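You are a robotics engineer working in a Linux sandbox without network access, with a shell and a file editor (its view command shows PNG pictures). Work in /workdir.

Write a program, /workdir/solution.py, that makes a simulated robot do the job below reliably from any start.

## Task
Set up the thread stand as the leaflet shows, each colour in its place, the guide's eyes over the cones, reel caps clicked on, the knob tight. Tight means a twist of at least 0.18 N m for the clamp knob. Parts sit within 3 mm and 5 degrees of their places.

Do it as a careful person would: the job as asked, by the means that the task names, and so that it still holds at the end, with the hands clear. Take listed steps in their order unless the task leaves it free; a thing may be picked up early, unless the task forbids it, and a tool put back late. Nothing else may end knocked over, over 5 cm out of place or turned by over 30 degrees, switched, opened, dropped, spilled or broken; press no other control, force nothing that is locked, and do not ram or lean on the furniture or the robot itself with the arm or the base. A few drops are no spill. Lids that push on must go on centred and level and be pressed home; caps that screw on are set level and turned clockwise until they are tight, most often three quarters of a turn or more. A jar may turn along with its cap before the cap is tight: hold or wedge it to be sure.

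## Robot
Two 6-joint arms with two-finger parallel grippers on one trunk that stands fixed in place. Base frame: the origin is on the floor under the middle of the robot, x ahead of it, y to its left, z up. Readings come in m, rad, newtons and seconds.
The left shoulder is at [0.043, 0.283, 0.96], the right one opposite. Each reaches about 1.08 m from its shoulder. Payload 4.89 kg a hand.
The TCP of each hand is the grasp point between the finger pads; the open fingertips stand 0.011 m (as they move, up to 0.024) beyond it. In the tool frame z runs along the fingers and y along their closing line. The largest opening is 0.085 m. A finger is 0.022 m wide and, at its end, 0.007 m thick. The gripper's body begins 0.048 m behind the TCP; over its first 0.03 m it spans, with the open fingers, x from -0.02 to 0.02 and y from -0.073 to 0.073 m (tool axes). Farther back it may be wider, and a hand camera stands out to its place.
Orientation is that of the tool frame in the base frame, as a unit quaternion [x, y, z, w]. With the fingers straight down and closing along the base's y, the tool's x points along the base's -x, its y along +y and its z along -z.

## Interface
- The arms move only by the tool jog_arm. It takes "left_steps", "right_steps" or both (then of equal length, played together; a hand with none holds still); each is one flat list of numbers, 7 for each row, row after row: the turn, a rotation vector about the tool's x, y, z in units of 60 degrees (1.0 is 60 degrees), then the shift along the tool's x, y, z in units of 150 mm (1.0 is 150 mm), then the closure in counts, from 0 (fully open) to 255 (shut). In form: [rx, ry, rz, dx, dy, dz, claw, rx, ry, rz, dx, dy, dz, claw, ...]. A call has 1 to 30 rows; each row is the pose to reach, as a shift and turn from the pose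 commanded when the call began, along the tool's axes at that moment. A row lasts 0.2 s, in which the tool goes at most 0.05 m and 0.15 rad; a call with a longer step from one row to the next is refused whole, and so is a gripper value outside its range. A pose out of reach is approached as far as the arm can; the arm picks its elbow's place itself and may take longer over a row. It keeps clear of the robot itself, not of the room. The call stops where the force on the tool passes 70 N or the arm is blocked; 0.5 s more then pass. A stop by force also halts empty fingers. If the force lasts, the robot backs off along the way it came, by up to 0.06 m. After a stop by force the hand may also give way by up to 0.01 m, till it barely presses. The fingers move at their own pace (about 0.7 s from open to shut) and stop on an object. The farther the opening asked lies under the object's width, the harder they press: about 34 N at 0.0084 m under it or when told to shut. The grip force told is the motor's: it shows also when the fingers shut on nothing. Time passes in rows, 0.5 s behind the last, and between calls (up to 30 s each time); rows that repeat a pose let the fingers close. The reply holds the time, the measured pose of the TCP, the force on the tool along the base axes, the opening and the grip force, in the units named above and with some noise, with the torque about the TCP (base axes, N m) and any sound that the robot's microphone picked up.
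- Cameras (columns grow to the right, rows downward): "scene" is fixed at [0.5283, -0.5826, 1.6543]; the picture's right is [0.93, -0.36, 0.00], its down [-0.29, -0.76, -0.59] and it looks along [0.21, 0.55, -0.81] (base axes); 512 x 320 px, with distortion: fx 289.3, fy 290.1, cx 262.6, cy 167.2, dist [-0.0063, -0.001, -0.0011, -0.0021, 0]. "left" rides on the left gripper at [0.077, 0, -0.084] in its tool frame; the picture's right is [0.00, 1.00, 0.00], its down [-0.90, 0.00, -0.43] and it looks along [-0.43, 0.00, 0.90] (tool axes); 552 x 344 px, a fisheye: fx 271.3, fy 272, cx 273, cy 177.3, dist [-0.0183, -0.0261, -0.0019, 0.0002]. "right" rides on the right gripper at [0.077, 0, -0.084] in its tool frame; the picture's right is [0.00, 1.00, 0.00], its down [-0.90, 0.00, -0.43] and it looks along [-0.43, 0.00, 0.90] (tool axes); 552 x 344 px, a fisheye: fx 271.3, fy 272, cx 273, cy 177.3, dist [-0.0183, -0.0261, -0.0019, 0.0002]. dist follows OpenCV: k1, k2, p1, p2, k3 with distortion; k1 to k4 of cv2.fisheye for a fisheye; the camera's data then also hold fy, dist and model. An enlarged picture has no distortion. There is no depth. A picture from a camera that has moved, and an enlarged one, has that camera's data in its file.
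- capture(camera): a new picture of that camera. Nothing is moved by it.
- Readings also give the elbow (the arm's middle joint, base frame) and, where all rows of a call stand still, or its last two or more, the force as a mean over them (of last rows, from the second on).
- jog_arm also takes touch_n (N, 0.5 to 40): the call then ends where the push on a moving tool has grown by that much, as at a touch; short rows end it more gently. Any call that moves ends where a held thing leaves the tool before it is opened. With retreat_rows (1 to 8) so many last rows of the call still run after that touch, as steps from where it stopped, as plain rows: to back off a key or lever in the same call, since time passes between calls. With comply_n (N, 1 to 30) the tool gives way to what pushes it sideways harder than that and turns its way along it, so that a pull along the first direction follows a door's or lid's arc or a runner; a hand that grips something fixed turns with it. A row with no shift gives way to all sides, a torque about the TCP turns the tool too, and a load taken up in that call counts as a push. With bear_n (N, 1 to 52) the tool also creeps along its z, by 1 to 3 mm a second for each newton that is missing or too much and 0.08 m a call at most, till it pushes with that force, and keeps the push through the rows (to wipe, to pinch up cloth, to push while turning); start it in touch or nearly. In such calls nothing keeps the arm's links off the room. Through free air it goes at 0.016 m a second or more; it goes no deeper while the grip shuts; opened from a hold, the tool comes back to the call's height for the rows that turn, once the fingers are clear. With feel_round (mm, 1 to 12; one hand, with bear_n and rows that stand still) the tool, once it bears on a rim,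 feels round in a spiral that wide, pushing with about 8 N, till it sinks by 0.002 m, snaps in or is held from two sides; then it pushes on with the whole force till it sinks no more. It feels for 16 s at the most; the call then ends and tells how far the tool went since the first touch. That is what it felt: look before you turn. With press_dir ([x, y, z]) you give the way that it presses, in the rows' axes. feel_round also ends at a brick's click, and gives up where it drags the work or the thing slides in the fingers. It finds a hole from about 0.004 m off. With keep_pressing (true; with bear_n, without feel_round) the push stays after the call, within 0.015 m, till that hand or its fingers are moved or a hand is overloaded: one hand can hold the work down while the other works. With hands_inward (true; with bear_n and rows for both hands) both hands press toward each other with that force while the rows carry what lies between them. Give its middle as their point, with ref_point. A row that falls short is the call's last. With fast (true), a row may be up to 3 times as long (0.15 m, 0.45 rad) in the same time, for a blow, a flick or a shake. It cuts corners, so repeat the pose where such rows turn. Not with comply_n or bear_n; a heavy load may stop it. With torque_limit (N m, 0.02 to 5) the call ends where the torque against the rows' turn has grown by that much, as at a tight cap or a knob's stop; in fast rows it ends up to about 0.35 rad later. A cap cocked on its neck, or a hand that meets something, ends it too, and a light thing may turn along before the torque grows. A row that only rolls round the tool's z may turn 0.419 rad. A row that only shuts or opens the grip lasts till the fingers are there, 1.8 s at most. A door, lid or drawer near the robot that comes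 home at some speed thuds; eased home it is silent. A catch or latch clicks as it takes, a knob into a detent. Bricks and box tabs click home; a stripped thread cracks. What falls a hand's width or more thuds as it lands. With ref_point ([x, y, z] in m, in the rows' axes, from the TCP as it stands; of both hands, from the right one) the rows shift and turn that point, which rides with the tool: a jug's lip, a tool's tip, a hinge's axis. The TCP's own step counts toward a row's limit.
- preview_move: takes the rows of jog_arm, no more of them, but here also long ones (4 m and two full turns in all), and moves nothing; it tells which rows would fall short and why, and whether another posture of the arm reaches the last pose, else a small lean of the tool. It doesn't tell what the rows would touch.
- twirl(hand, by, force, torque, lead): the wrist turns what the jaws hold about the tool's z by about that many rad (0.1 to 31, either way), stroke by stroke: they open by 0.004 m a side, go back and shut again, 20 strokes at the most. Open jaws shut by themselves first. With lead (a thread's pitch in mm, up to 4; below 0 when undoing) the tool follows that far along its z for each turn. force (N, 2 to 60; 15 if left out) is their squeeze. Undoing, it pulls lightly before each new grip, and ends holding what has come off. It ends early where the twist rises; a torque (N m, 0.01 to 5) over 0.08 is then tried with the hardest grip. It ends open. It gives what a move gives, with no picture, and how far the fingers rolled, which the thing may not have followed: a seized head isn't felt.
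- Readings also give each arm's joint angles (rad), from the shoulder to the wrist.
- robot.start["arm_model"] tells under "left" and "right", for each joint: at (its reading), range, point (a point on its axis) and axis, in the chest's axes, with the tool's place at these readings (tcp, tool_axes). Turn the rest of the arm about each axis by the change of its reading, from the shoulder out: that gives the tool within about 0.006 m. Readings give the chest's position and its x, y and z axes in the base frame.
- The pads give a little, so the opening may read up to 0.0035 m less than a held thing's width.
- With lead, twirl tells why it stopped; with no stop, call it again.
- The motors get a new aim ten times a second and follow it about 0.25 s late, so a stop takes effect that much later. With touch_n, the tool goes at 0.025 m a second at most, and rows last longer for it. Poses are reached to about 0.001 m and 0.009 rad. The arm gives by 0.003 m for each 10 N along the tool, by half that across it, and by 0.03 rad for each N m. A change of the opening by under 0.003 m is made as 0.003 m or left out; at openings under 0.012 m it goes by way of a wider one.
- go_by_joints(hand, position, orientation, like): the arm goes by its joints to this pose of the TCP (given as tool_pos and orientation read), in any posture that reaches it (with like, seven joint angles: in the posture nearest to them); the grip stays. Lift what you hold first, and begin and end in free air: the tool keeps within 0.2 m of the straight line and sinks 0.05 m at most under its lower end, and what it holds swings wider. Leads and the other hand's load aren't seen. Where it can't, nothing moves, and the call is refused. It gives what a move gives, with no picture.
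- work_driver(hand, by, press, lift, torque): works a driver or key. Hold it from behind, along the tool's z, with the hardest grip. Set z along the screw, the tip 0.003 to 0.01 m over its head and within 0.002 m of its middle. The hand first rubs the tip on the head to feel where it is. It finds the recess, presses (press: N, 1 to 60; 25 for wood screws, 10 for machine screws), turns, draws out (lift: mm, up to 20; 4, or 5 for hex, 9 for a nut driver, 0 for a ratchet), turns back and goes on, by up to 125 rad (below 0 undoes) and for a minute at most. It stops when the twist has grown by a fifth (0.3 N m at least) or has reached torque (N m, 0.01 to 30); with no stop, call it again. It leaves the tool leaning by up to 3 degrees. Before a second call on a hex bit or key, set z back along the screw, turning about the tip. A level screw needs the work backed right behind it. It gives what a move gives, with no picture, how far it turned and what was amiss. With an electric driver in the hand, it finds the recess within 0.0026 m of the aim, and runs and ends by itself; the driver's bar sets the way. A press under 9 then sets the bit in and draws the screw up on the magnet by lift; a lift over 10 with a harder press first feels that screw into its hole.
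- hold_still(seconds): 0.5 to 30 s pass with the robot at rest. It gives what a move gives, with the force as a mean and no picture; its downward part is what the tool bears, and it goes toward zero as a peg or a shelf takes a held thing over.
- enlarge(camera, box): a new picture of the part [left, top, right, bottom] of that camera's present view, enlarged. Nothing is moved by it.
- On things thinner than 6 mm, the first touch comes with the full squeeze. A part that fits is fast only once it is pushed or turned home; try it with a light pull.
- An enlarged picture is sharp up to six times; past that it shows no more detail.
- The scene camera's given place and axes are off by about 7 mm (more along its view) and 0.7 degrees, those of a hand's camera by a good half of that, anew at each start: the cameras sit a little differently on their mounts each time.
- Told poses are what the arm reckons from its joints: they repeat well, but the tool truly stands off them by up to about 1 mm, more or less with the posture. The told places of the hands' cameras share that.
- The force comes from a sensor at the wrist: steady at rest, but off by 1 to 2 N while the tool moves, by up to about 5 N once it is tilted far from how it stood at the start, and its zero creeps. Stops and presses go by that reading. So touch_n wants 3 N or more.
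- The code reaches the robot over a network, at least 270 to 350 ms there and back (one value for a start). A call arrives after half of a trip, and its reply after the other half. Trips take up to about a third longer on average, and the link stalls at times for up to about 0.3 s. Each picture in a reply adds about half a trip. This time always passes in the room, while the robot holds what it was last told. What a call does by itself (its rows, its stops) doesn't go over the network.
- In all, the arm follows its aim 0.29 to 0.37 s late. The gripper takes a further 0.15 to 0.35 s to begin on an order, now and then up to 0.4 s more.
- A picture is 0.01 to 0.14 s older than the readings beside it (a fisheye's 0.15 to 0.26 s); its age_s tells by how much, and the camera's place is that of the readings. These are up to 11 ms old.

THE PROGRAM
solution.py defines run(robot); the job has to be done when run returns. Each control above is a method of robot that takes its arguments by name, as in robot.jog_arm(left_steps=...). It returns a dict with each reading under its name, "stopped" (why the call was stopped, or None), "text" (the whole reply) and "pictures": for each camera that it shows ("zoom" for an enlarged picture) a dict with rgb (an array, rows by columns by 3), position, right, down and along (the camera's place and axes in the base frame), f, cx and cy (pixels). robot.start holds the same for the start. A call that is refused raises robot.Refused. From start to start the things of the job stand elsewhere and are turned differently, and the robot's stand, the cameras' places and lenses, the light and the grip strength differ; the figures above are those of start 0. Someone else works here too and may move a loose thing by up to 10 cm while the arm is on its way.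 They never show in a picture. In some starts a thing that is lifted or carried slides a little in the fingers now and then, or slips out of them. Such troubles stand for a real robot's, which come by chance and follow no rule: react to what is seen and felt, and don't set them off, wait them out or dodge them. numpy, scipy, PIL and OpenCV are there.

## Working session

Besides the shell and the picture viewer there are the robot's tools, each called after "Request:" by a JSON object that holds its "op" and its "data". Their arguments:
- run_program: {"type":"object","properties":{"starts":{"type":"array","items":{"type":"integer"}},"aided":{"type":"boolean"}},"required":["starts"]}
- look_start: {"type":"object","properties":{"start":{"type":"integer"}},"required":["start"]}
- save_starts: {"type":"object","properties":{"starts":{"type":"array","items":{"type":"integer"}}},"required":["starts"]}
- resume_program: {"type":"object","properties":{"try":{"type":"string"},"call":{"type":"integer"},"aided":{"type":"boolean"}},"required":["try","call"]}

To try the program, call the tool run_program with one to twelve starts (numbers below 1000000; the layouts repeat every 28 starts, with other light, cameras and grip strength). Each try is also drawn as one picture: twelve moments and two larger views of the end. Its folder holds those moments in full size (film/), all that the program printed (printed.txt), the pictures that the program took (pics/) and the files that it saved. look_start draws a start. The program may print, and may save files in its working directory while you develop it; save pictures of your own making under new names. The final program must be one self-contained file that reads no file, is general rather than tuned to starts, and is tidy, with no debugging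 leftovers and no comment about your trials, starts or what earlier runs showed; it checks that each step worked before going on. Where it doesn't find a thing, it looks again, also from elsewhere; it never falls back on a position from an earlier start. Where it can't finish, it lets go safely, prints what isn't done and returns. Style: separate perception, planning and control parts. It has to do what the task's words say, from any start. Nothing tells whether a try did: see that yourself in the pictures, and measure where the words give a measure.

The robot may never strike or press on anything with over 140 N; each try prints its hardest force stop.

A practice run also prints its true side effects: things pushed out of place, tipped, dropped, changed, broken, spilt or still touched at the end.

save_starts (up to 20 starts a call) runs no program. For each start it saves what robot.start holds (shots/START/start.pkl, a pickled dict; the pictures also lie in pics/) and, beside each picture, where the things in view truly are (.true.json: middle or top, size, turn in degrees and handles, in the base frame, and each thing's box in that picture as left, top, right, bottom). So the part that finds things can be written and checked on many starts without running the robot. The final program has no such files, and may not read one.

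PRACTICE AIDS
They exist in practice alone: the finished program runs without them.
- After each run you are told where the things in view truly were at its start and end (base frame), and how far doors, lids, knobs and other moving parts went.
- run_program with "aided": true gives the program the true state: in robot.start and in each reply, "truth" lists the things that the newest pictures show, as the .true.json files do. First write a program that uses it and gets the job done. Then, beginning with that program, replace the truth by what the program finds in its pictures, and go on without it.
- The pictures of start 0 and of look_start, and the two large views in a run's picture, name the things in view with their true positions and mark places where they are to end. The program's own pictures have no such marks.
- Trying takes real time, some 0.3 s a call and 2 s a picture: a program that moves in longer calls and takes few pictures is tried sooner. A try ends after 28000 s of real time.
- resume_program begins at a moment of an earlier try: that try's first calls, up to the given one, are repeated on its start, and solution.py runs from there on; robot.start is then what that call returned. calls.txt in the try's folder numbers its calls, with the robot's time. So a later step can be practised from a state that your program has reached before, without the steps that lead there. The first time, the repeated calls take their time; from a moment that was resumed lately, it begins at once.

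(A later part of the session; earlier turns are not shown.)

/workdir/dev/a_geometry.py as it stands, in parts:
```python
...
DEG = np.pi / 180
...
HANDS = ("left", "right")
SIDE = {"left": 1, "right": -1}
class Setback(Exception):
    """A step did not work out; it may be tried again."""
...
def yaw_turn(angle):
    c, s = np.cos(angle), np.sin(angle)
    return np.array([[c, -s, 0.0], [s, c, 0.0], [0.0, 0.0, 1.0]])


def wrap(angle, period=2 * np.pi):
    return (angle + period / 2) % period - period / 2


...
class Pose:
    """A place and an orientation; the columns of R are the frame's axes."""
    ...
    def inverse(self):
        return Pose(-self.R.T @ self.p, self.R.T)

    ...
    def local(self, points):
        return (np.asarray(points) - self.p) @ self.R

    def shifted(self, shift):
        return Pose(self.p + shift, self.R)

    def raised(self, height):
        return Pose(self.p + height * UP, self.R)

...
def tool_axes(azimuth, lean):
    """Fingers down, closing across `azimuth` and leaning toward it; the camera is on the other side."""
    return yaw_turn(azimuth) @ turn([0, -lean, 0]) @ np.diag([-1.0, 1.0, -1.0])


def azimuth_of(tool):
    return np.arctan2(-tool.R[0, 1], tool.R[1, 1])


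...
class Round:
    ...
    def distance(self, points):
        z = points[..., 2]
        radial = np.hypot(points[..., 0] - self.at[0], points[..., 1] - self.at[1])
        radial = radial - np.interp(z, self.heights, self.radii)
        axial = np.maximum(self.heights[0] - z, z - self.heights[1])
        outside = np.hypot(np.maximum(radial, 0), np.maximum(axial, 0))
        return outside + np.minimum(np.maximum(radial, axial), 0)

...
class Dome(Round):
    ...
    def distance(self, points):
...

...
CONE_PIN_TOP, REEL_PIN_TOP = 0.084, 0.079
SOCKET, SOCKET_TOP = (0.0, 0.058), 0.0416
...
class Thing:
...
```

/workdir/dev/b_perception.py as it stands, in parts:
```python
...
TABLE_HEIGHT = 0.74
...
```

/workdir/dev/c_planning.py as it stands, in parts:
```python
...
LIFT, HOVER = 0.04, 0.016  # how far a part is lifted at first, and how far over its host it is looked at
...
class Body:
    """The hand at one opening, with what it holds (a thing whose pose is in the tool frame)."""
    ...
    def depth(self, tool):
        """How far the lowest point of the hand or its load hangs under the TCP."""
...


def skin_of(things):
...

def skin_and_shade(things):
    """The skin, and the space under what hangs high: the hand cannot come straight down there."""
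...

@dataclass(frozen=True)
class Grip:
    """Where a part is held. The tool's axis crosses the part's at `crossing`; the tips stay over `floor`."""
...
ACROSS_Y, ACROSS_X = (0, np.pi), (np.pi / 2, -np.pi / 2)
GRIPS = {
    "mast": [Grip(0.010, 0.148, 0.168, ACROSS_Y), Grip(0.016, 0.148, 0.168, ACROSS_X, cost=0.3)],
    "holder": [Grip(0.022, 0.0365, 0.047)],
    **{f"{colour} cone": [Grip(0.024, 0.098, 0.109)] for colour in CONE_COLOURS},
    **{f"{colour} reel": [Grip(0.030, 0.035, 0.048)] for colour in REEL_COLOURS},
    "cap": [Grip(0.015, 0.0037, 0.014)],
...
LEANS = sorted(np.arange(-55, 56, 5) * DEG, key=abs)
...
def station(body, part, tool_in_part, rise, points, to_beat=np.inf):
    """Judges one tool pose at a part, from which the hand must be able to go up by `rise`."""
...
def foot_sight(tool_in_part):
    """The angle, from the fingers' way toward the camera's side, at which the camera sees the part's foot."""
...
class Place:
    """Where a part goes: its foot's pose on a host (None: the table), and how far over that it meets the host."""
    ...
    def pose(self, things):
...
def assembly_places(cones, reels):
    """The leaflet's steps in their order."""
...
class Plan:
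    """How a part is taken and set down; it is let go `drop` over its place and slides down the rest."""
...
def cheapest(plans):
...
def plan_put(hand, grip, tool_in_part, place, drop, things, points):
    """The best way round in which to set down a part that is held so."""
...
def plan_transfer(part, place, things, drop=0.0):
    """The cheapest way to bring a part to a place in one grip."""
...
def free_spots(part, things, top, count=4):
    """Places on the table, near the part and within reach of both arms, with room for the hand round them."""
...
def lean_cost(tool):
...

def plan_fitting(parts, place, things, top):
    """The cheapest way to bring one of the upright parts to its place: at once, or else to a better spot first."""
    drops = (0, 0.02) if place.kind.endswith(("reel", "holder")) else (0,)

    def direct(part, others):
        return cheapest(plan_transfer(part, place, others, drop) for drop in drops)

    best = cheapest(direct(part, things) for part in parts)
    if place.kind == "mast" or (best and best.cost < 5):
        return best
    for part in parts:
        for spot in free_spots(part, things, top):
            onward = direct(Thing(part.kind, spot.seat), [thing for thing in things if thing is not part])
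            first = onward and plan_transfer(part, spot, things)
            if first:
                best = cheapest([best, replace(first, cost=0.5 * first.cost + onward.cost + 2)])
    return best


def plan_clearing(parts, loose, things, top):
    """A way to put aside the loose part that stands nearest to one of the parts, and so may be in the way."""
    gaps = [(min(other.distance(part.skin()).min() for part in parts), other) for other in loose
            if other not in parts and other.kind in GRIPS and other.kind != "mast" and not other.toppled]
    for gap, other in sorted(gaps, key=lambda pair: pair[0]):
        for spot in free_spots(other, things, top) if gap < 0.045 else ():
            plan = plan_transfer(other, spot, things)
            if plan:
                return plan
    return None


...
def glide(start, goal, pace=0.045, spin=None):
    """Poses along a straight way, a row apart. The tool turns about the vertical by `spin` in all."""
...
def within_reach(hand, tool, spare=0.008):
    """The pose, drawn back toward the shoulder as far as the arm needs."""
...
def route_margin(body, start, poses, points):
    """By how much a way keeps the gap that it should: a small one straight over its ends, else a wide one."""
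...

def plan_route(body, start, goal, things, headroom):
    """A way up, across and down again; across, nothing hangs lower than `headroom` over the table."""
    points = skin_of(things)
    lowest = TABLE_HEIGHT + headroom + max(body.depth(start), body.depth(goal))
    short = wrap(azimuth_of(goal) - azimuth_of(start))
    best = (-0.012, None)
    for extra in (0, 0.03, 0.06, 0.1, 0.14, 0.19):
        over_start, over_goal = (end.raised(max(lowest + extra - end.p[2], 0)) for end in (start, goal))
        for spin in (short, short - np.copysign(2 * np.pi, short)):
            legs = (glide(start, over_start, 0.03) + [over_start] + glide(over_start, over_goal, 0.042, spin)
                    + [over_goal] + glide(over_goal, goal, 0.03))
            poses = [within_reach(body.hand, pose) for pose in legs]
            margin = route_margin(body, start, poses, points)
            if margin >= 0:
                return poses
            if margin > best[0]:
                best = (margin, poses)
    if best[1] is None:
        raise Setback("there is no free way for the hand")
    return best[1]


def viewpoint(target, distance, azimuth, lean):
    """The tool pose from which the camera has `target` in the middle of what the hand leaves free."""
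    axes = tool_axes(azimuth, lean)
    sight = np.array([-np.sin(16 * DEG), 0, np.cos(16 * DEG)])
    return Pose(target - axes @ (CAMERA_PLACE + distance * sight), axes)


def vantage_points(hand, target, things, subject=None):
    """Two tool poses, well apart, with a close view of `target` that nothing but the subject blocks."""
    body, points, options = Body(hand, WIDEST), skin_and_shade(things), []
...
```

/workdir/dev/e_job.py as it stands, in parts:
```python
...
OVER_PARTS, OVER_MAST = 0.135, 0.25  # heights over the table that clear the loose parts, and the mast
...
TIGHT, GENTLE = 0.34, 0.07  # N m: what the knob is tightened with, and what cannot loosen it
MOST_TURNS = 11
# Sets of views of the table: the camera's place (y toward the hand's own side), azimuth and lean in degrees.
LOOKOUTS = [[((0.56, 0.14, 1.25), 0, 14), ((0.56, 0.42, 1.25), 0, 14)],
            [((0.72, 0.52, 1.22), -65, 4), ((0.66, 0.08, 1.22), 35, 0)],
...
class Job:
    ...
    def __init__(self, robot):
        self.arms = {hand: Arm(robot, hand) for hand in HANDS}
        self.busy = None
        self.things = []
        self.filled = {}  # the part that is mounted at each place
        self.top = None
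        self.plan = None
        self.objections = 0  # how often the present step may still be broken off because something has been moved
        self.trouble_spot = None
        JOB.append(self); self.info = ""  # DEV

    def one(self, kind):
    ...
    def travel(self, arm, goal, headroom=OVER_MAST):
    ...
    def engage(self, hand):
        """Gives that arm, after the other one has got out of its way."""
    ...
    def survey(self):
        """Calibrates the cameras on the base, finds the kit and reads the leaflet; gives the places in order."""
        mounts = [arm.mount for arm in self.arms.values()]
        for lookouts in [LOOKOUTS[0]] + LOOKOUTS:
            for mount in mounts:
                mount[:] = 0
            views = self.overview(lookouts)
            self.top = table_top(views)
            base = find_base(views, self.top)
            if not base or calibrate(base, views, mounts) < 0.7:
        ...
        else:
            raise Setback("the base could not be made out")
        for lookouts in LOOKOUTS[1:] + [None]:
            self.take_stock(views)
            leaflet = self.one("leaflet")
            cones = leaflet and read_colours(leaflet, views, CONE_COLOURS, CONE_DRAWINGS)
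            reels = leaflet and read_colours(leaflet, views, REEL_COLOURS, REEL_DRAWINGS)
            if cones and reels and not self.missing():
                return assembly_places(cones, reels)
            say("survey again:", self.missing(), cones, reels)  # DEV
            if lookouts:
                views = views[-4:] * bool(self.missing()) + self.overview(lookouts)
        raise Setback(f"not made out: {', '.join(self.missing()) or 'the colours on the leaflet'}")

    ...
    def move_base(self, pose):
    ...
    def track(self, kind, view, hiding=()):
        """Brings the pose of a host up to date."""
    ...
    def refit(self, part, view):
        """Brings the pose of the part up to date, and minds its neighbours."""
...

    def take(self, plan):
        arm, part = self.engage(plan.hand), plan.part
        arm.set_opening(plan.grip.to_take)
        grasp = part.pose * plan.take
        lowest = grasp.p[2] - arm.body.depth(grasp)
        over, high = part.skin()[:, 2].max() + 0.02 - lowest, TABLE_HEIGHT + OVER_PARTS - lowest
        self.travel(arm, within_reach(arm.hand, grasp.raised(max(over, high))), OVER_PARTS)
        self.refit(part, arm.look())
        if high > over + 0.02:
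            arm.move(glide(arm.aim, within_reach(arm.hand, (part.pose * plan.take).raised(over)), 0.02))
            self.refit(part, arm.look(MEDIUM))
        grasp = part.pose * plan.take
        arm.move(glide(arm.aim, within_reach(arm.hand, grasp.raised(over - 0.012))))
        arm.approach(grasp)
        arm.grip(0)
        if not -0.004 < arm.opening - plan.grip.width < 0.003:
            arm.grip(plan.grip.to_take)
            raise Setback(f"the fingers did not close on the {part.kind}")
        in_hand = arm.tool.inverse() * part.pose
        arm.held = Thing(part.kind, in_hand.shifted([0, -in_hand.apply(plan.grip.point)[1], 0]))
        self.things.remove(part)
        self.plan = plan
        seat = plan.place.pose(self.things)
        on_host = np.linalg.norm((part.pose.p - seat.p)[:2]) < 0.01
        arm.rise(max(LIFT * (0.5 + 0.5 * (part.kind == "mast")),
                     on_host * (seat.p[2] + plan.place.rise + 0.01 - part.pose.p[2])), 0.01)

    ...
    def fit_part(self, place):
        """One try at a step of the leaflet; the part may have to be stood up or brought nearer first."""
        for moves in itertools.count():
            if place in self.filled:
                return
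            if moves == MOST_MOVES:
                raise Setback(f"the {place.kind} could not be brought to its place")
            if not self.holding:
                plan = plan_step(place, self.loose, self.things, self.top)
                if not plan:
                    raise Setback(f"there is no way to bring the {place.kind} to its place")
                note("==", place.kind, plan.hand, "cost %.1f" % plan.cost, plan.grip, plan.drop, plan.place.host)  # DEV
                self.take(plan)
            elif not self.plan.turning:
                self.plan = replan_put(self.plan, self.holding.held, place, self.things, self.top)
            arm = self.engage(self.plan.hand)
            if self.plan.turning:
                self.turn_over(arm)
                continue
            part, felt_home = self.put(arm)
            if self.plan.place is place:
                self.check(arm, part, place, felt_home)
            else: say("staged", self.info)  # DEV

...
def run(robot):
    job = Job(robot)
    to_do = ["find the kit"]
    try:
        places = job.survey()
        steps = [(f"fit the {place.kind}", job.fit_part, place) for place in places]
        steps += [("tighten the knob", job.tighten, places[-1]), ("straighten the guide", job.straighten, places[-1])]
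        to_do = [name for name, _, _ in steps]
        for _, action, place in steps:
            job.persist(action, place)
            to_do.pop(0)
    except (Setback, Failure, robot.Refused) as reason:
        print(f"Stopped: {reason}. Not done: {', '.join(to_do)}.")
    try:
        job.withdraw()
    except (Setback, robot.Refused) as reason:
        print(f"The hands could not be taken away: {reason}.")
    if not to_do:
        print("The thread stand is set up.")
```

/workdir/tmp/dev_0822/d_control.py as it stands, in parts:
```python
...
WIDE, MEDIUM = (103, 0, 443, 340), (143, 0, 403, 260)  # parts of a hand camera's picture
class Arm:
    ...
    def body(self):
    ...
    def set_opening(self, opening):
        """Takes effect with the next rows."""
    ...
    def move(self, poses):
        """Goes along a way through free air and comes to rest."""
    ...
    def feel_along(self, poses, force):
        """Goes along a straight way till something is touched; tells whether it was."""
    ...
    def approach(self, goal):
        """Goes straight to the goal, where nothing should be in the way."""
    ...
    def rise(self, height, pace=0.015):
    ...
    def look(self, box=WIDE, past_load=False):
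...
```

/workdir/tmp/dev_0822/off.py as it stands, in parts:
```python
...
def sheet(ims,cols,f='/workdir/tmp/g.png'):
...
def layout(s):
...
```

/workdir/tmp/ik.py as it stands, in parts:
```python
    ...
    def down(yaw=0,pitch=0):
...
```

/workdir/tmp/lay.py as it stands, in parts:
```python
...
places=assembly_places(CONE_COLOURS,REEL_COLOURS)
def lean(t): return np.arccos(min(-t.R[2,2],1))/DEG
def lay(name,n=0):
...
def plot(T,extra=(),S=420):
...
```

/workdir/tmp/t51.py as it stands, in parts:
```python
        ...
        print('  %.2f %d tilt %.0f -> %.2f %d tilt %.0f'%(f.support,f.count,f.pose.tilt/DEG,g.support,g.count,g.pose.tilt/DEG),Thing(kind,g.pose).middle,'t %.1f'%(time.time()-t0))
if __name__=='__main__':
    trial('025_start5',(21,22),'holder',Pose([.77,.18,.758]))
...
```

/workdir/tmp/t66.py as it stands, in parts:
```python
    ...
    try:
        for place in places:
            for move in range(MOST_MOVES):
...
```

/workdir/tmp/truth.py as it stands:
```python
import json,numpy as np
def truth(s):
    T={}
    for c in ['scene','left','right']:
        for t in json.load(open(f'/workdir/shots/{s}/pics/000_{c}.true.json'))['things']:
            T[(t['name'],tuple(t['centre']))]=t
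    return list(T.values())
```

```bash
cd /workdir && cat dev/off.py && cat > tmp/t70.py <<'EOF'
exec(open('/workdir/tmp/lay.py').read())
rows=[]
for s in range(28):
    b=[t for t in layout(s) if t.kind=='base'][0]; rows.append((b.pose.p[0],b.pose.p[1],b.pose.yaw/DEG,s))
for r in sorted(rows): print('%.3f %.3f %5.0f  #%d'%r)
for n in '3_21 3_25 3_31 3_39 3_22 3_42 4_0 4_14 4_11 4_33 3_28'.split():
    b=lay(n)[0][0]; print(n,'%.3f %.3f %5.0f'%(b.pose.p[0],b.pose.p[1],b.pose.yaw/DEG))
EOF
python tmp/t70.py
```

```text
"""offline helpers"""
import sys,glob,json,re,time,pickle
sys.path.insert(0,'/workdir/tmp')
from truth import truth
for f in sorted(glob.glob('/workdir/dev/[a-e]_*.py')): exec(compile(open(f).read(),f,'exec'))
np.set_printoptions(precision=4,suppress=True,linewidth=170)
CAM_R=np.array([[0,1,0],[-0.9029,0,-0.4299],[-0.4299,0,0.9029]]).T
def load(f,mount=None,opening=0.085):
    j=json.load(open(f[:-4]+'.json')); j['rgb']=cv2.imread(f)[:,:,::-1]
    v=View(j,None,opening,np.zeros(6) if mount is None else mount); v.tool=v.told*Pose(CAMERA_PLACE,CAM_R).inverse(); v.name=f
    return v
NAMES={'thread stand base':'base','cone holder':'holder','red overlock cone':'red cone','yellow overlock cone':'yellow cone','blue overlock cone':'blue cone','green cotton reel':'green reel','purple cotton reel':'purple reel','pin cushion':'cushion','guide mast':'mast','thread guide':'guide','reel cap':'cap','clamp knob':'knob'}
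def true_things(s):
    out=[]
    for t in truth(s%28):
        if t['name'] not in NAMES: continue
        k=NAMES[t['name']]; P=Pose([*t['centre'][:2],t['foot_top_z'][0]],yaw_turn(t['yaw']*DEG))
        if k=='guide': P=P*Pose([0,0.0235,0])
        out.append(Thing(k,P))
        if k=='mast': out.append(Thing('block',P.raised(-0.006)))
    return out
def draw(view,things,others=None,scale=2,crop=None):
    im=(view.rgb[:,:,::-1]*255).astype(np.uint8).copy()
    im[view.open_to_view()<0.5,0]=90
    im=cv2.resize(im,None,fx=scale,fy=scale,interpolation=cv2.INTER_CUBIC)
    for t in things:
        e=EdgeSet.of_thing(view,t,[o for o in (others if others is not None else things) if o is not t])
        if not len(e): continue
        e.match(t.pose,2.5); ok=(e.found>0.5)&(np.abs(e.misfit(t.pose))<1.5)
        for u,o in zip(e.projected(t.pose)[0],ok):
            cv2.circle(im,tuple(np.round(((u+0.5)*scale-0.5)*8).astype(int)),int(5*scale),(0,255,0) if o else (0,0,255),-1,cv2.LINE_AA,3)
    return im
def sheet(ims,cols,f='/workdir/tmp/g.png'):
    ims=list(ims)
    while len(ims)%cols: ims.append(ims[0]*0)
    cv2.imwrite(f,np.vstack([np.hstack(ims[i:i+cols]) for i in range(0,len(ims),cols)]))
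def survey_views(d):
    F=sorted(glob.glob(d+'/pics/*zoom.png')); m={h:np.zeros(6) for h in HANDS}
    return [load(f,m['right' if i in(1,3) else 'left']) for i,f in enumerate(F)],m

def calviews(d):
    s=int(d.split('start')[1]); vs,m=survey_views(d); M,p,R=pickle.load(open(f'/workdir/tmp/cal{s}.pkl','rb'))
    for h in HANDS: m[h][:]=M[h]
    return s,vs
def layout(s):
    T=true_things(s); L=pickle.load(open('/workdir/tmp/leaflets.pkl','rb'))
    T.append(Thing('leaflet',Pose(*L[s]) if s in L else Pose([1.04,0.03,0.742],yaw_turn(-np.pi/2)@turn([np.pi/3,0,0]))))
    return T
def runviews(d):
    F=sorted(glob.glob(d+'/pics/*zoom.png')); V=pickle.load(open(d+'/views.pkl','rb')); out=[]
    F=F[len(F)-len(V):] if len(F)>len(V) else F
    for f,r in zip(F,V):
        v=load(f,r['mount'].copy(),r['opening']); v.tool=Pose(*r['tool']); v.hand=r['hand']
        v.things=[Thing(k,Pose(p,R)) for k,p,R in r['things']]
        v.held=r['held'] and Thing(r['held'][0],Pose(*r['held'][1:])); out.append(v)
    return out
def note(*a): pass
def say(*a): pass
0.763 0.014    89  #2
0.786 -0.003   -91  #10
0.789 0.029   -86  #13
0.792 0.005    89  #12
0.793 0.006   -87  #6
0.795 0.059   -90  #21
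0.797 -0.039   -91  #25
0.798 -0.035   -90  #24
0.798 0.050   -87  #7
0.800 0.034   -86  #0
0.804 -0.026   -86  #20
0.804 0.018   -92  #5
0.805 0.003   -93  #17
0.805 0.159   -94  #14
0.807 0.043   -86  #16
0.815 -0.080   -90  #23
0.816 -0.074   -90  #18
0.817 -0.023    92  #9
0.819 -0.086   -86  #26
0.850 0.023  -176  #8
0.853 0.013    79  #11
0.860 -0.023   -97  #3
0.861 -0.002   -87  #4
0.868 -0.061   -79  #22
0.872 -0.032   113  #15
0.878 0.049    84  #19
0.885 0.073    97  #1
0.888 -0.041    -9  #27
3_21 0.890 -0.060    89
3_25 0.889 -0.089    97
3_31 0.901 -0.047    88
3_39 0.863 -0.087    69
3_22 0.878 0.038    56
3_42 0.888 0.078    99
4_0 0.905 0.033    81
4_14 0.901 0.045    80
4_11 0.908 -0.079   -90
4_33 0.902 0.012   -90
3_28 0.869 0.140   -88
```

```bash
cd /workdir && cat > tmp/t71.py <<'EOF'
exec(open('/workdir/tmp/lay.py').read())
def options(place, things):
    points=skin_and_shade(things); out=[]
    drops = (0, 0.02) if place.kind.endswith(("reel", "holder")) else (0,)
    for l,grip,hand,drop in itertools.product(LEANS,GRIPS[place.kind],HANDS,drops):
        if foot_sight(grip.tool(0,l))>7*DEG: continue
        c=grip.cost+(l/(28*DEG))**2+drop/.0075
        if out and c>min(o[0] for o in out)+1.5: continue
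        for az in grip.azimuths or (0,):
            put=plan_put(hand,grip,grip.tool(az,l),place,drop,things,points)
            if put: out.append((c+put.cost,hand,grip,put.tool))
    return sorted(out,key=lambda o:o[0])
def routed(o,place,things):
    c,hand,grip,tool=o
    hover=(place.pose(things)*tool).raised(place.hover).shifted(-.035*things[0].pose.R[:,1]*(place.host=='mast'))
    start=Pose([.62,SIDE[hand]*.25,TABLE_HEIGHT+.2],hover.R)
    try: plan_route(Body(hand,grip.width,Thing(place.kind,tool.inverse())),start,hover,things,OVER_PARTS); return True
    except Setback: return False
def report(name):
    T,_=lay(name); b=[t for t in T if t.kind=='base'][0]; things=[b]+[t for t in T if t.kind=='leaflet']; t0=time.time()
    s='%5s %.3f %6.3f %4.0f '%(name,b.pose.p[0],b.pose.p[1],b.pose.yaw/DEG)
    for p in places:
        o=options(p,things)
        r=''.join('+' if routed(x,p,things) else '-' for x in o[:4]) if o and 'cone' in p.kind else ''
        s+=' %4.1f%s'%(o[0][0],r if '-' in r else '') if o else ' NONE'
        things.append(Thing(p.kind,p.pose(things)))
    print(s,'%.0fs'%(time.time()-t0),flush=True)
if __name__=='__main__':
    for n in sys.argv[1:]: report(n if '_' in n else int(n))
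EOF
(python tmp/t71.py 0 2 9 14 26 8 11 3 4 22 15 19 1 27 > tmp/o1.txt &) ; python tmp/t71.py 3_21 3_25 3_31 3_39 3_22 3_42 4_0 4_14 4_11 4_33 3_28 > tmp/o2.txt; sleep 15; echo "                         mast  h    h    h    red  yel  blu  gre  pur  cap  cap  cush guid knob"; cat tmp/o1.txt tmp/o2.txt
```

```text
                         mast  h    h    h    red  yel  blu  gre  pur  cap  cap  cush guid knob
    0 0.800  0.034  -86   0.4  0.6  0.7  0.6  0.0  0.1  0.0  0.1  2.4  1.4  1.4  0.3  2.1  0.3 17s
    2 0.763  0.014   89   0.0  0.6  0.6  0.6  0.0  0.0  0.0  0.1  2.4  1.4  1.5  0.7  1.8  0.1 13s
    9 0.817 -0.023   92   0.0  0.6  0.7  0.6  0.0  0.0+++-  0.0  0.3  2.5  1.4  1.5  2.6  1.8  0.1 11s
   14 0.805  0.159  -94   0.0  0.6  0.7  0.6  0.0  0.1  0.0  0.1  2.4  1.4  1.4  0.3  1.8  0.2 12s
   26 0.819 -0.086  -86   0.4  0.6  0.7  0.6  0.0  0.1  0.0  0.1  2.4  1.4  1.4  0.3  2.7  0.3 11s
    8 0.850  0.023 -176   0.1  1.5  0.7  0.6  0.8  0.1  0.0  2.0  2.7  2.0  1.6  0.3  1.8  0.3 9s
   11 0.853  0.013   79   0.0  0.6  2.1  0.6  0.0  0.3-++-  0.0  0.6  2.9  1.5  1.6  4.4  1.8  0.2 11s
    3 0.860 -0.023  -97   1.1  0.7  0.8  0.6  0.1  0.1  0.0  0.1  2.4  1.4  1.4  0.3  3.4  0.9 13s
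    4 0.861 -0.002  -87   1.2  0.6  0.8  0.6  0.0  0.3  0.1  0.1  2.4  1.4  1.4  0.3  4.6  0.9 15s
   22 0.868 -0.061  -79   0.8  0.6  0.8  0.6  0.1  0.1  0.1  0.1  2.4  1.4  1.4  0.3  4.1  0.9 12s
   15 0.872 -0.032  113   0.0  0.7  2.0  0.6  0.1  0.9-+++  0.0  3.2  3.7  2.0  1.9  3.5  1.9  0.2 10s
   19 0.878  0.049   84   0.0  0.6  3.3  0.6  0.1  0.8-+++  0.0  2.4  4.9  1.8  2.0  4.7  1.8  0.2 10s
 3_21 0.890 -0.060   89   0.0  0.6  3.3  0.7  0.0  1.3+-++  0.3  1.0  3.3  1.6  1.8 NONE  1.8  0.2 14s
 3_25 0.889 -0.089   97   0.0  0.6  3.7  0.7  0.0  0.4-+-+  0.3  1.1  3.2  1.7  1.8 NONE  1.8  0.2 15s
 3_31 0.901 -0.047   88   0.1  0.6  3.4  0.8  0.1  2.1-+++  0.3  1.7  4.0  1.7  2.0 NONE  1.9  0.3 10s
 3_39 0.863 -0.087   69   0.0  0.6  0.7  0.9  0.0  0.0+-++  0.4  0.1  2.5  1.4  1.5 NONE  1.8  0.1 11s
 3_22 0.878  0.038   56   0.0  0.6  1.5  0.8  0.0  1.2-+++  0.3  0.4  3.6  1.5  1.7 NONE  1.8  0.2 12s
 3_42 0.888  0.078   99   0.0  0.9  2.2  0.6  0.4  0.8-+++  0.0  7.3  5.7  3.4  2.3  3.6  1.8  0.2 13s
  4_0 0.905  0.033   81   0.4  0.7  3.5  0.7  0.1  2.9-+++  0.2  3.6  6.1  2.0  2.3 NONE  2.3  0.3 15s
 4_14 0.901  0.045   80   0.3  0.7  3.5  0.7  0.2  1.9-+++  0.1  3.6  6.1  2.0  2.3  6.7  2.2  0.3 14s
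 4_11 0.908 -0.079  -90   1.4  1.1  0.9  0.7  0.5  0.3  0.1  0.1  2.5  1.5  1.5  0.3 NONE  1.3 12s
 4_33 0.902  0.012  -90   1.9  0.7  1.0  0.8  0.3  0.5  0.3  0.1  2.4  1.4  1.4  0.3 NONE  1.7 13s
 3_28 0.869  0.140  -88   0.6  0.6  0.7  0.7  0.0  0.1  0.1  0.1  2.4  1.4  1.4  0.3  4.0  0.4 10s
```

```bash
cd /workdir && tail -3 tmp/o1.txt; cat > tmp/t72.py <<'EOF'
exec(open('/workdir/tmp/lay.py').read())
ims=[]
for s in (8,11,3,4,22,15,19,1,27,0,2,9):
    T,_=lay(s); b=[t for t in T if t.kind=='base'][0]; oth=[t for t in T if t is not b]
    out=[]
    for az in (90,120,150,180,210,240,270):
        d=yaw_turn(az*DEG)[:,0]; pts=skin_of(oth)
        for k in range(1,13):
            if Thing('base',b.pose.shifted(d*k*.005)).distance(pts).min()<.006: break
        out.append(5*(k-1))
    m=[t for t in T if t.kind=='mast'][0]; pl=plan_transfer(m,places[0],T)
    print(s,out,'mast at',m.pose.p[:2],'cost %.1f'%pl.cost); im=plot(T,S=330); cv2.putText(im,str(s),(5,20),0,.6,(0,0,255),2); ims.append(im)
sheet(ims,4)
EOF
python tmp/t72.py
```

```text
   19 0.878  0.049   84   0.0  0.6  3.3  0.6  0.1  0.8-+++  0.0  2.4  4.9  1.8  2.0  4.7  1.8  0.2 10s
    1 0.885  0.073   97   0.0  0.9  2.3  0.6  0.3  0.7-+--  0.0  5.8  5.5  2.6  2.2  3.6  1.8  0.2 13s
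   27 0.888 -0.041   -9   0.5  0.6  0.9  1.8  0.0  0.3  1.2  0.1  2.4  1.4  1.4  0.8  2.1  0.7 11s
8 [40, 40, 40, 35, 45, 50, 55] mast at [ 0.965 -0.233] cost 0.7
11 [55, 55, 55, 55, 55, 55, 55] mast at [ 0.981 -0.222] cost 1.1
3 [40, 45, 30, 25, 35, 50, 50] mast at [ 0.834 -0.267] cost 1.1
4 [35, 40, 35, 30, 45, 45, 40] mast at [ 0.819 -0.244] cost 1.2
22 [55, 55, 30, 25, 30, 40, 30] mast at [ 0.911 -0.33 ] cost 0.8
15 [55, 55, 55, 55, 50, 55, 55] mast at [ 0.885 -0.356] cost 0.0
19 [55, 50, 35, 30, 35, 55, 55] mast at [ 0.919 -0.216] cost 0.5
1 [55, 55, 55, 55, 55, 40, 45] mast at [ 0.828 -0.165] cost 0.6
27 [30, 35, 40, 40, 50, 55, 55] mast at [ 0.8   -0.257] cost 0.9
0 [55, 55, 45, 35, 40, 35, 30] mast at [ 0.848 -0.189] cost 0.8
2 [20, 25, 35, 30, 30, 50, 55] mast at [ 0.867 -0.276] cost 0.0
9 [55, 55, 55, 50, 30, 15, 15] mast at [ 0.794 -0.237] cost 0.0
```

View /workdir/tmp/g.png

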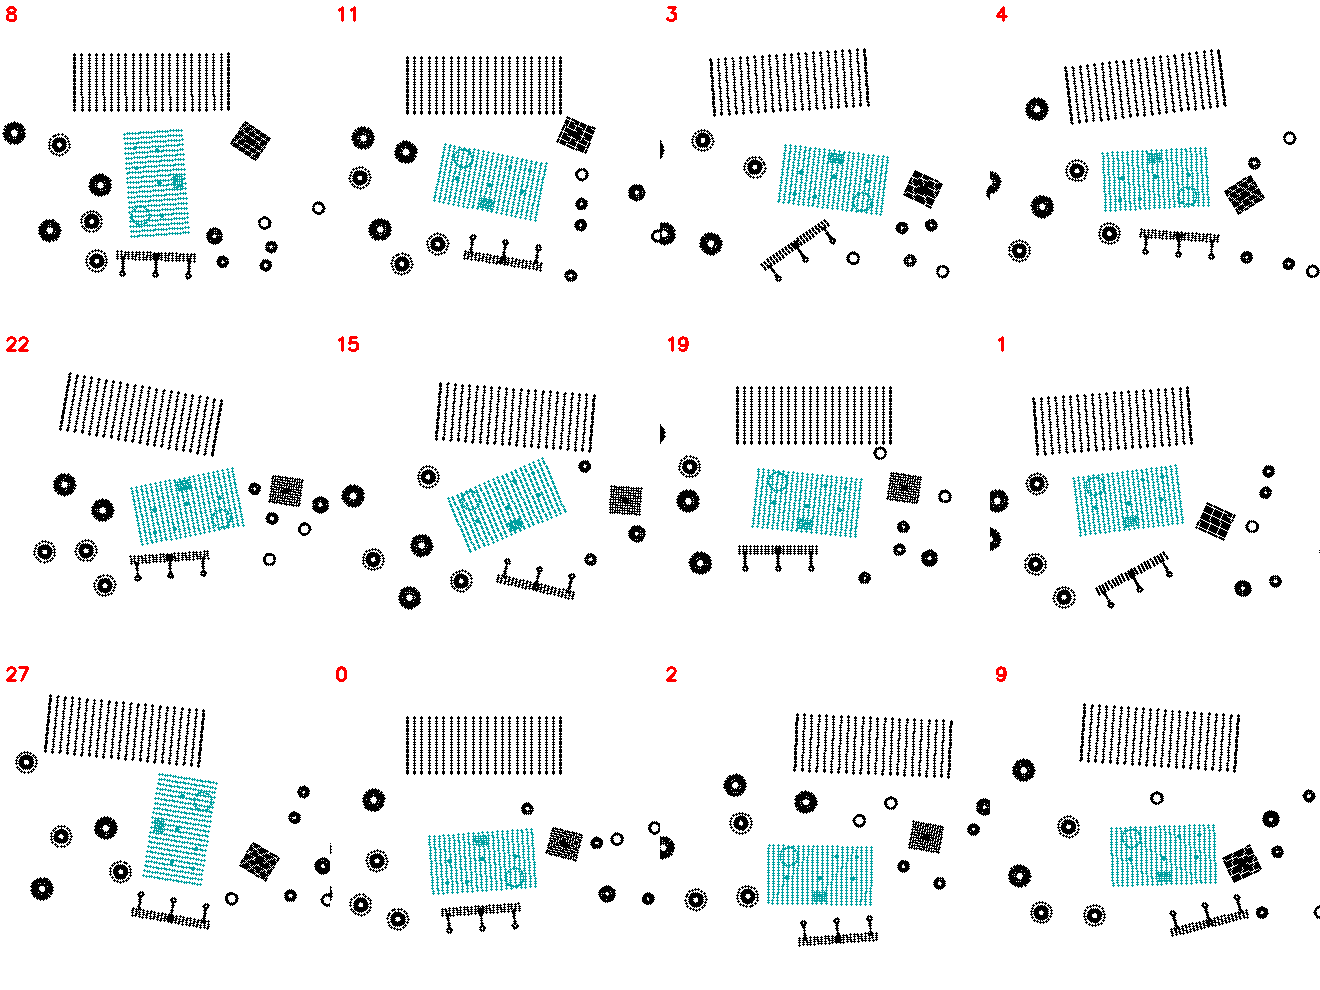

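```bash
cd /workdir && cp -r dev tmp/dev_1110 && python - <<'EOF'
import re
p='dev/c_planning.py'; s=open(p).read()

old=s[s.index('def plan_fitting('):s.index('def plan_clearing(')]
new='''def plan_direct(part, place, things):
    """The cheapest transfer to a place; a part that is guided by a long pin may be let go early."""
    drops = (0, 0.02) if place.kind.endswith(("reel", "holder")) else (0,)
    return cheapest(plan_transfer(part, place, things, drop) for drop in drops)


def plan_fitting(parts, place, things, top):
    """The cheapest way to bring one of the upright parts to its place: at once, or else to a better spot first."""
    best = cheapest(plan_direct(part, place, things) for part in parts)
    if place.kind == "mast" or (best and best.cost < 5):
        return best
    for part in parts:
        for spot in free_spots(part, things, top):
            onward = plan_direct(Thing(part.kind, spot.seat), place, [thing for thing in things if thing is not part])
            first = onward and plan_transfer(part, spot, things)
            if first:
                best = cheapest([best, replace(first, cost=0.5 * first.cost + onward.cost + 2)])
    return best


'''
s=s.replace(old,new)

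s=s.replace('''@dataclass
class Strokes:''','''SOCKET_GRIPS = [Grip(0.028, 0.025, 0.036, ACROSS_X), Grip(0.022, 0.025, 0.036, ACROSS_Y)]
HANDY_SPOT = (0.6, 0.0, TABLE_HEIGHT)
TOO_HARD, LONGEST_SLIDE = 7.5, 0.04  # the cost of a step for which the base is slid, and how far at most


def strain(base, places, others):
    """What the hardest step costs with the base standing so. All but the mast can be brought to a handy spot first."""
    built, worst = [base] + [thing for thing in others if thing.kind in ("leaflet", "block")], 0.0
    masts = [thing for thing in others if thing.kind == "mast" and not thing.toppled]
    for place in places:
        seat = place.pose(built)
        part = masts[0] if masts and place.kind == "mast" else Thing(place.kind, Pose(HANDY_SPOT, seat.R))
        plan = plan_direct(part, place, built)
        if not plan:
            return np.inf
        worst = max(worst, plan.cost)
        built.append(Thing(place.kind, seat))
    return worst


def plan_socket_grip(base, goal, points):
    """The cheapest way to hold the base by its socket while it slides to the goal."""
    socket, skin, plans = Pose([*SOCKET, 0]), base.skin(), []
    pins = skin[np.linalg.norm((base.pose * socket).local(skin)[:, :2], axis=1) > 0.025]
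    for grip, lean, hand in itertools.product(SOCKET_GRIPS, LEANS, HANDS):
        for tool in (socket * grip.tool(azimuth, lean) for azimuth in grip.azimuths):
            ends = [station(Body(hand, grip.to_take), Thing("base", pose), tool, LIFT,
                            np.vstack([points, pins + pose.p - base.pose.p])) for pose in (base.pose, goal)]
            if all(ends):
                cost = sum(end.cost for end in ends) + lean_cost(base.pose * tool)
                plans.append(Plan(cost, base, Place("base", None, goal), hand, grip, tool, tool, 0.0))
    return cheapest(plans)


def plan_slide(base, places, things):
    """Where a place on the base is too hard to reach: the short slide over free table that helps most."""
    others = [thing for thing in things if thing is not base]
    points, best = skin_and_shade(others), (strain(base, places, others), None)
    for heading in np.arange(90, 271, 22.5) * DEG if best[0] > TOO_HARD else ():
        way = [base.pose.shifted(length * yaw_turn(heading)[:, 0]) for length in np.linspace(0, LONGEST_SLIDE, 9)]
        free = list(itertools.takewhile(lambda pose: Thing("base", pose).distance(points).min() > 0.006, way[1:]))
        cost = strain(Thing("base", free[-1]), places, others) if len(free) > 2 else np.inf
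        plan = cost < best[0] and plan_socket_grip(base, free[-1], points)
        if plan:
            best = (cost, plan)
    return best[1]


@dataclass
class Strokes:''')

old=s[s.index('def plan_route('):s.index('def viewpoint(')]
new='''def plan_route(body, start, goal, things, headroom):
    """A way up, across and down again; across, nothing hangs lower than `headroom` over the table.

    Where the arm cannot reach over what stands between, the way bends round it near one of its ends.
    """
    points = skin_of(things)
    lowest = TABLE_HEIGHT + headroom + max(body.depth(start), body.depth(goal))
    short = wrap(azimuth_of(goal) - azimuth_of(start))
    asides = [0.13 * yaw_turn(heading * DEG)[:, 0] for heading in (90, -90, 125, -125)]
    bends = [([], [])] + [([], [aside]) for aside in asides] + [([aside], []) for aside in asides]
    best = (-0.012, None)
    for (first, last), extra, spin in itertools.product(bends, (0, 0.03, 0.06, 0.1, 0.14, 0.19),
                                                        (short, short - np.copysign(2 * np.pi, short))):
        over_start, over_goal = (end.raised(max(lowest + extra - end.p[2], 0)) for end in (start, goal))
        out = [over_start] + [over_start.shifted(aside) for aside in first]
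        home = [over_goal.shifted(aside) for aside in last] + [over_goal]
        legs = glide(start, over_start, 0.03)
        for end, following in zip(out + home, out[1:] + home):
            legs += [end] + glide(end, following, 0.042, spin if end is out[-1] else 0.0)
        poses = [within_reach(body.hand, pose) for pose in legs + [over_goal] + glide(over_goal, goal, 0.03)]
        margin = route_margin(body, start, poses, points)
        if margin >= 0:
            return poses
        if margin > best[0] + 0.002 * bool(first + last):
            best = (margin, poses)
    if best[1] is None:
        raise Setback("there is no free way for the hand")
    return best[1]


'''
s=s.replace(old,new)
open(p,'w').write(s)

s=open('tmp/t66.py').read()
a=s.index("def lean(t)")
open('tmp/t73.py','w').write("""exec(open('/workdir/tmp/t66.py').read().split('def lean(t)')[0].replace('int(sys.argv[1])','0'))
exec(open('/workdir/tmp/lay.py').read().split('\\n',1)[1])
def dry(name,T):
    base=[t for t in T if t.kind=='base'][0]; T.remove(base); T.insert(0,base)
    out=f'{name} base {base.pose.p[0]:.3f} {base.pose.p[1]:6.3f} {base.pose.yaw/DEG:4.0f}:'; t0=time.time(); done=[]
    at={h:Pose([0.42,SIDE[h]*0.5,1.12],tool_axes(0,0)) for h in HANDS}; place=places[0]
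    try:
        st=strain(base,places,T[1:]); out+=' strain %.1f'%st
        sl=st>TOO_HARD and plan_slide(base,places,T)
        if sl:
            out+=' SLIDE %s %s w%.3f l%.0f c%.1f'%(np.round(1000*(sl.place.seat.p-base.pose.p)[:2]),sl.hand,sl.grip.width,lean(sl.take),sl.cost)
            base.pose=sl.place.seat; out+=' ->%.1f'%strain(base,places,T[1:])
"""+s[s.index("        for place in places:"):]+"""
if __name__=='__main__' and 'NOMAIN' not in globals():
    for n in sys.argv[1:]: dry(n,lay(n if '_' in n else int(n))[0])
""")
EOF
(python tmp/t73.py 3_21 3_25 3_31 3_39 3_22 3_42 > tmp/o1.txt 2>&1 &) ; python tmp/t73.py 4_0 4_14 4_11 4_33 3_28 1 > tmp/o2.txt 2>&1; sleep 20; cat tmp/o1.txt tmp/o2.txt
```

```text
Still running in the background as job /tmp/bash_jobs.1000/73c8a7ef41b0 (pid 11884).
```

```bash
cd /workdir; cat tmp/o1.txt tmp/o2.txt; top -bn1 | head -12
```

```text
3_21 base 0.890 -0.060   89: strain inf SLIDE [-37.  15.] right w0.028 l0 c0.0 ->4.8 cushion* c7 l0; strokes 150 l0 153s
3_25 base 0.889 -0.089   97: strain inf SLIDE [-37.  15.] right w0.028 l0 c0.0 ->4.6 purple reel* c5 l30; cushion* c7 l5; strokes 150 l0 142s
3_31 base 0.901 -0.047   88: strain inf SLIDE [-37.  15.] right w0.028 l0 c0.0 ->5.1 cushion* c7 l20; strokes 150 l10 143s
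3_39 base 0.863 -0.087   69: strain inf SLIDE [-37. -15.] right w0.028 l0 c0.0 ->4.8 holder* c3 l0; strokes 150 l0 139s
4_0 base 0.905  0.033   81: strain inf SLIDE [-37.  15.] left w0.028 l0 c0.0 ->4.4 cushion* c6 l0; strokes 150 l5 173s
4_14 base 0.901  0.045   80: strain 6.7 cushion* c9 l0; strokes 130 l20 63s
4_11 base 0.908 -0.079  -90: strain inf SLIDE [-40.   0.] right w0.028 l15 c5.0 ->5.0 strokes 100 l35 130s
4_33 base 0.902  0.012  -90: strain inf SLIDE [-40.   0.] left w0.028 l25 c7.8 ->5.2 strokes 90 l35 127s
3_28 base 0.869  0.140  -88: strain inf SLIDE [-28. -28.] left w0.028 l10 c0.1 ->2.7 strokes 120 l25 74s
top - 11:13:56 up 15:26,  0 users,  load average: 2.00, 1.84, 1.65
Tasks: 83 total, 3 running, 80 sleep, 0 d-sleep, 0 stopped, 0 zombie
%Cpu(s): 97.6 us,  2.4 sy,  0.0 ni,  0.0 id,  0.0 wa,  0.0 hi,  0.0 si,  0.0 st 
MiB Mem :   3984.7 total,   3553.8 free,    438.6 used,    232.7 buff/cache     
MiB Swap:      0.0 total,      0.0 free,      0.0 used.   3546.2 avail Mem 

  PID USER      PR  NI    VIRT    RES    SHR S  %CPU  %MEM     TIME+ COMMAND
11889 agent     20   0  479744  93212  45740 R  96.8   2.3   9:42.83 python3.13
11890 agent     20   0  478768  92292  45832 R  92.0   2.3   9:40.09 python3.13
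  441 root      20   0   23956  18372   5640 S   4.8   0.5   6:30.49 python3.13
    1 root      10 -10   68020  14716   9996 S   0.0   0.4   4:31.08 process_a+
    2 root      20   0       0      0      0 S   0.0   0.0   0:00.01 kthreadd
```

```bash
cd /workdir && python - <<'EOF'
p='dev/c_planning.py'; s=open(p).read()
s=s.replace('''                                                        (short, short - np.copysign(2 * np.pi, short))):
        over_start,''','''                                                        (short, short - np.copysign(2 * np.pi, short))):
        if first + last and best[0] > -0.003:
            break
        over_start,''')
s=s.replace("if margin > best[0] + 0.002 * bool(first + last):","if margin > best[0]:")
open(p,'w').write(s)

p='dev/e_job.py'; s=open(p).read()
old=s[s.index('    def take(self, plan):'):s.index('        in_hand = arm.tool.inverse() * part.pose')]
new='''    def grasp(self, plan, relocate):
        """Shuts the fingers on a part; `relocate` brings its pose up to date from the views on the way down."""
        arm, part = self.engage(plan.hand), plan.part
        arm.set_opening(plan.grip.to_take)
        grasp = part.pose * plan.take
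        lowest = grasp.p[2] - arm.body.depth(grasp)
        over, high = part.skin()[:, 2].max() + 0.02 - lowest, TABLE_HEIGHT + OVER_PARTS - lowest
        self.travel(arm, within_reach(arm.hand, grasp.raised(max(over, high))), OVER_PARTS)
        relocate(arm.look())
        if high > over + 0.02:
            arm.move(glide(arm.aim, within_reach(arm.hand, (part.pose * plan.take).raised(over)), 0.02))
            relocate(arm.look(MEDIUM))
        grasp = part.pose * plan.take
        arm.move(glide(arm.aim, within_reach(arm.hand, grasp.raised(over - 0.012))))
        arm.approach(grasp)
        arm.grip(0)
        if not -0.004 < arm.opening - plan.grip.width < 0.003:
            arm.grip(plan.grip.to_take)
            raise Setback(f"the fingers did not close on the {part.kind}")
        return arm

    def draw_base(self, _):
        """Slides the base a little nearer by its socket, if one of its places would be too hard to reach."""
        base = self.one("base")
        plan = plan_slide(base, self.places, self.things)
        if not plan:
            return
        say("slide", mm(plan.place.seat.p - base.pose.p), plan.hand, plan.grip.width)  # DEV
        arm = self.grasp(plan, lambda view: self.track("base", view))
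        start, goal = arm.tool, arm.aim.shifted((plan.place.seat.p - base.pose.p) * [1, 1, 0])
        blocked = arm.feel_along(glide(arm.aim, goal, 0.004) + [goal], DRAG_LIMIT)
        self.move_base(base.pose.shifted((arm.tool.p - start.p) * [1, 1, 0]))
        arm.grip(plan.grip.to_take)
        arm.aim = arm.tool
        arm.rise(CONE_PIN_TOP)
        self.track("base", arm.look())
        say("slid", blocked, mm(plan.place.seat.p - base.pose.p), "%.1f" % (base.pose.yaw / DEG))  # DEV
        if blocked:
            raise Setback("the base does not slide freely")

    def take(self, plan):
        part = plan.part
        arm = self.grasp(plan, lambda view: self.refit(part, view))
'''
s=s.replace(old,new)
s=s.replace("MOST_TURNS = 11\n","MOST_TURNS = 11\nDRAG_LIMIT = 22  # N: more than it takes to slide the base\n")
s=s.replace("        self.filled = {}  #","        self.places = []\n        self.filled = {}  #")
s=s.replace('''finds the kit and reads the leaflet; gives the places in order."""''','''finds the kit and reads its places off the leaflet."""''')
s=s.replace('''                return assembly_places(cones, reels)
''','''                self.places = assembly_places(cones, reels)
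                return
''')
s=s.replace('''        places = job.survey()
        steps = [(f"fit the {place.kind}", job.fit_part, place) for place in places]
        steps += [("tighten the knob", job.tighten, places[-1]), ("straighten the guide", job.straighten, places[-1])]
''','''        job.survey()
        first, *_, last = job.places
        steps = ([("bring the base within reach", job.draw_base, first)]
                 + [(f"fit the {place.kind}", job.fit_part, place) for place in job.places]
                 + [("tighten the knob", job.tighten, last), ("straighten the guide", job.straighten, last)])
''')
open(p,'w').write(s)
EOF
sleep 100; cat tmp/o1.txt tmp/o2.txt; grep -n "HOST_SPREADS" -A3 dev/b_perception.py | head -20; cat dev/x_exp12.py
```

```text
3_21 base 0.890 -0.060   89: strain inf SLIDE [-37.  15.] right w0.028 l0 c0.0 ->4.8 cushion* c7 l0; strokes 150 l0 153s
3_25 base 0.889 -0.089   97: strain inf SLIDE [-37.  15.] right w0.028 l0 c0.0 ->4.6 purple reel* c5 l30; cushion* c7 l5; strokes 150 l0 142s
3_31 base 0.901 -0.047   88: strain inf SLIDE [-37.  15.] right w0.028 l0 c0.0 ->5.1 cushion* c7 l20; strokes 150 l10 143s
3_39 base 0.863 -0.087   69: strain inf SLIDE [-37. -15.] right w0.028 l0 c0.0 ->4.8 holder* c3 l0; strokes 150 l0 139s
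3_22 base 0.878  0.038   56: strain inf SLIDE [-37.  15.] left w0.028 l0 c0.0 ->5.0 cushion* c7 l0; strokes 150 l0 133s
4_0 base 0.905  0.033   81: strain inf SLIDE [-37.  15.] left w0.028 l0 c0.0 ->4.4 cushion* c6 l0; strokes 150 l5 173s
4_14 base 0.901  0.045   80: strain 6.7 cushion* c9 l0; strokes 130 l20 63s
4_11 base 0.908 -0.079  -90: strain inf SLIDE [-40.   0.] right w0.028 l15 c5.0 ->5.0 strokes 100 l35 130s
4_33 base 0.902  0.012  -90: strain inf SLIDE [-40.   0.] left w0.028 l25 c7.8 ->5.2 strokes 90 l35 127s
3_28 base 0.869  0.140  -88: strain inf SLIDE [-28. -28.] left w0.028 l10 c0.1 ->2.7 strokes 120 l25 74s
1 base 0.885  0.073   97: strain 5.8 purple reel* c7 l0; strokes 150 l15 60s
394:HOST_SPREADS = {"base": [0.001, 0.001, 0.0007, 0, 0, 0.004], "mast": [0.0007, 0.0007, 0.0005, 0.012, 0.012, 0.02],
395-                "guide": [0.002, 0.002, 0.001, 0.01, 0.01, 0.03]}
396-
397-
--
597:    spread = [0.0008, 0.0008, 0.003, 0.02, 0.02, 0.03 * (thing.kind in HOST_SPREADS)]
598-    best = fit_pose(thing, views, others, spread)
599-    if best.support < 0.8:
600-        for height in np.arange(0.002, rise + 0.004, 0.004):


_lower = Job.lower
def lower(self, arm, goal, top, bottom, marks, force=5.0):
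    height = _lower(self, arm, goal, top, bottom, marks, force)
    if arm.held and arm.held.kind == "cushion" and len(SEEN) < 8:
        T = arm.robot.capture(camera=arm.hand).get("truth") or []
        if isinstance(T, dict): T = T.get("things", T)
        SEEN.append(1)
        say("TRUTH", mm(height), "believed", arm.load.pose.p, "seat", self.plan.place.pose(self.things).p, [(t["name"], t["centre"], t.get("tilt")) for t in T if t["name"] in ("pin cushion", "thread stand base")])
    return height
SEEN = []
Job.lower = lower
Job.tighten = Job.straighten = lambda self, place: None
```

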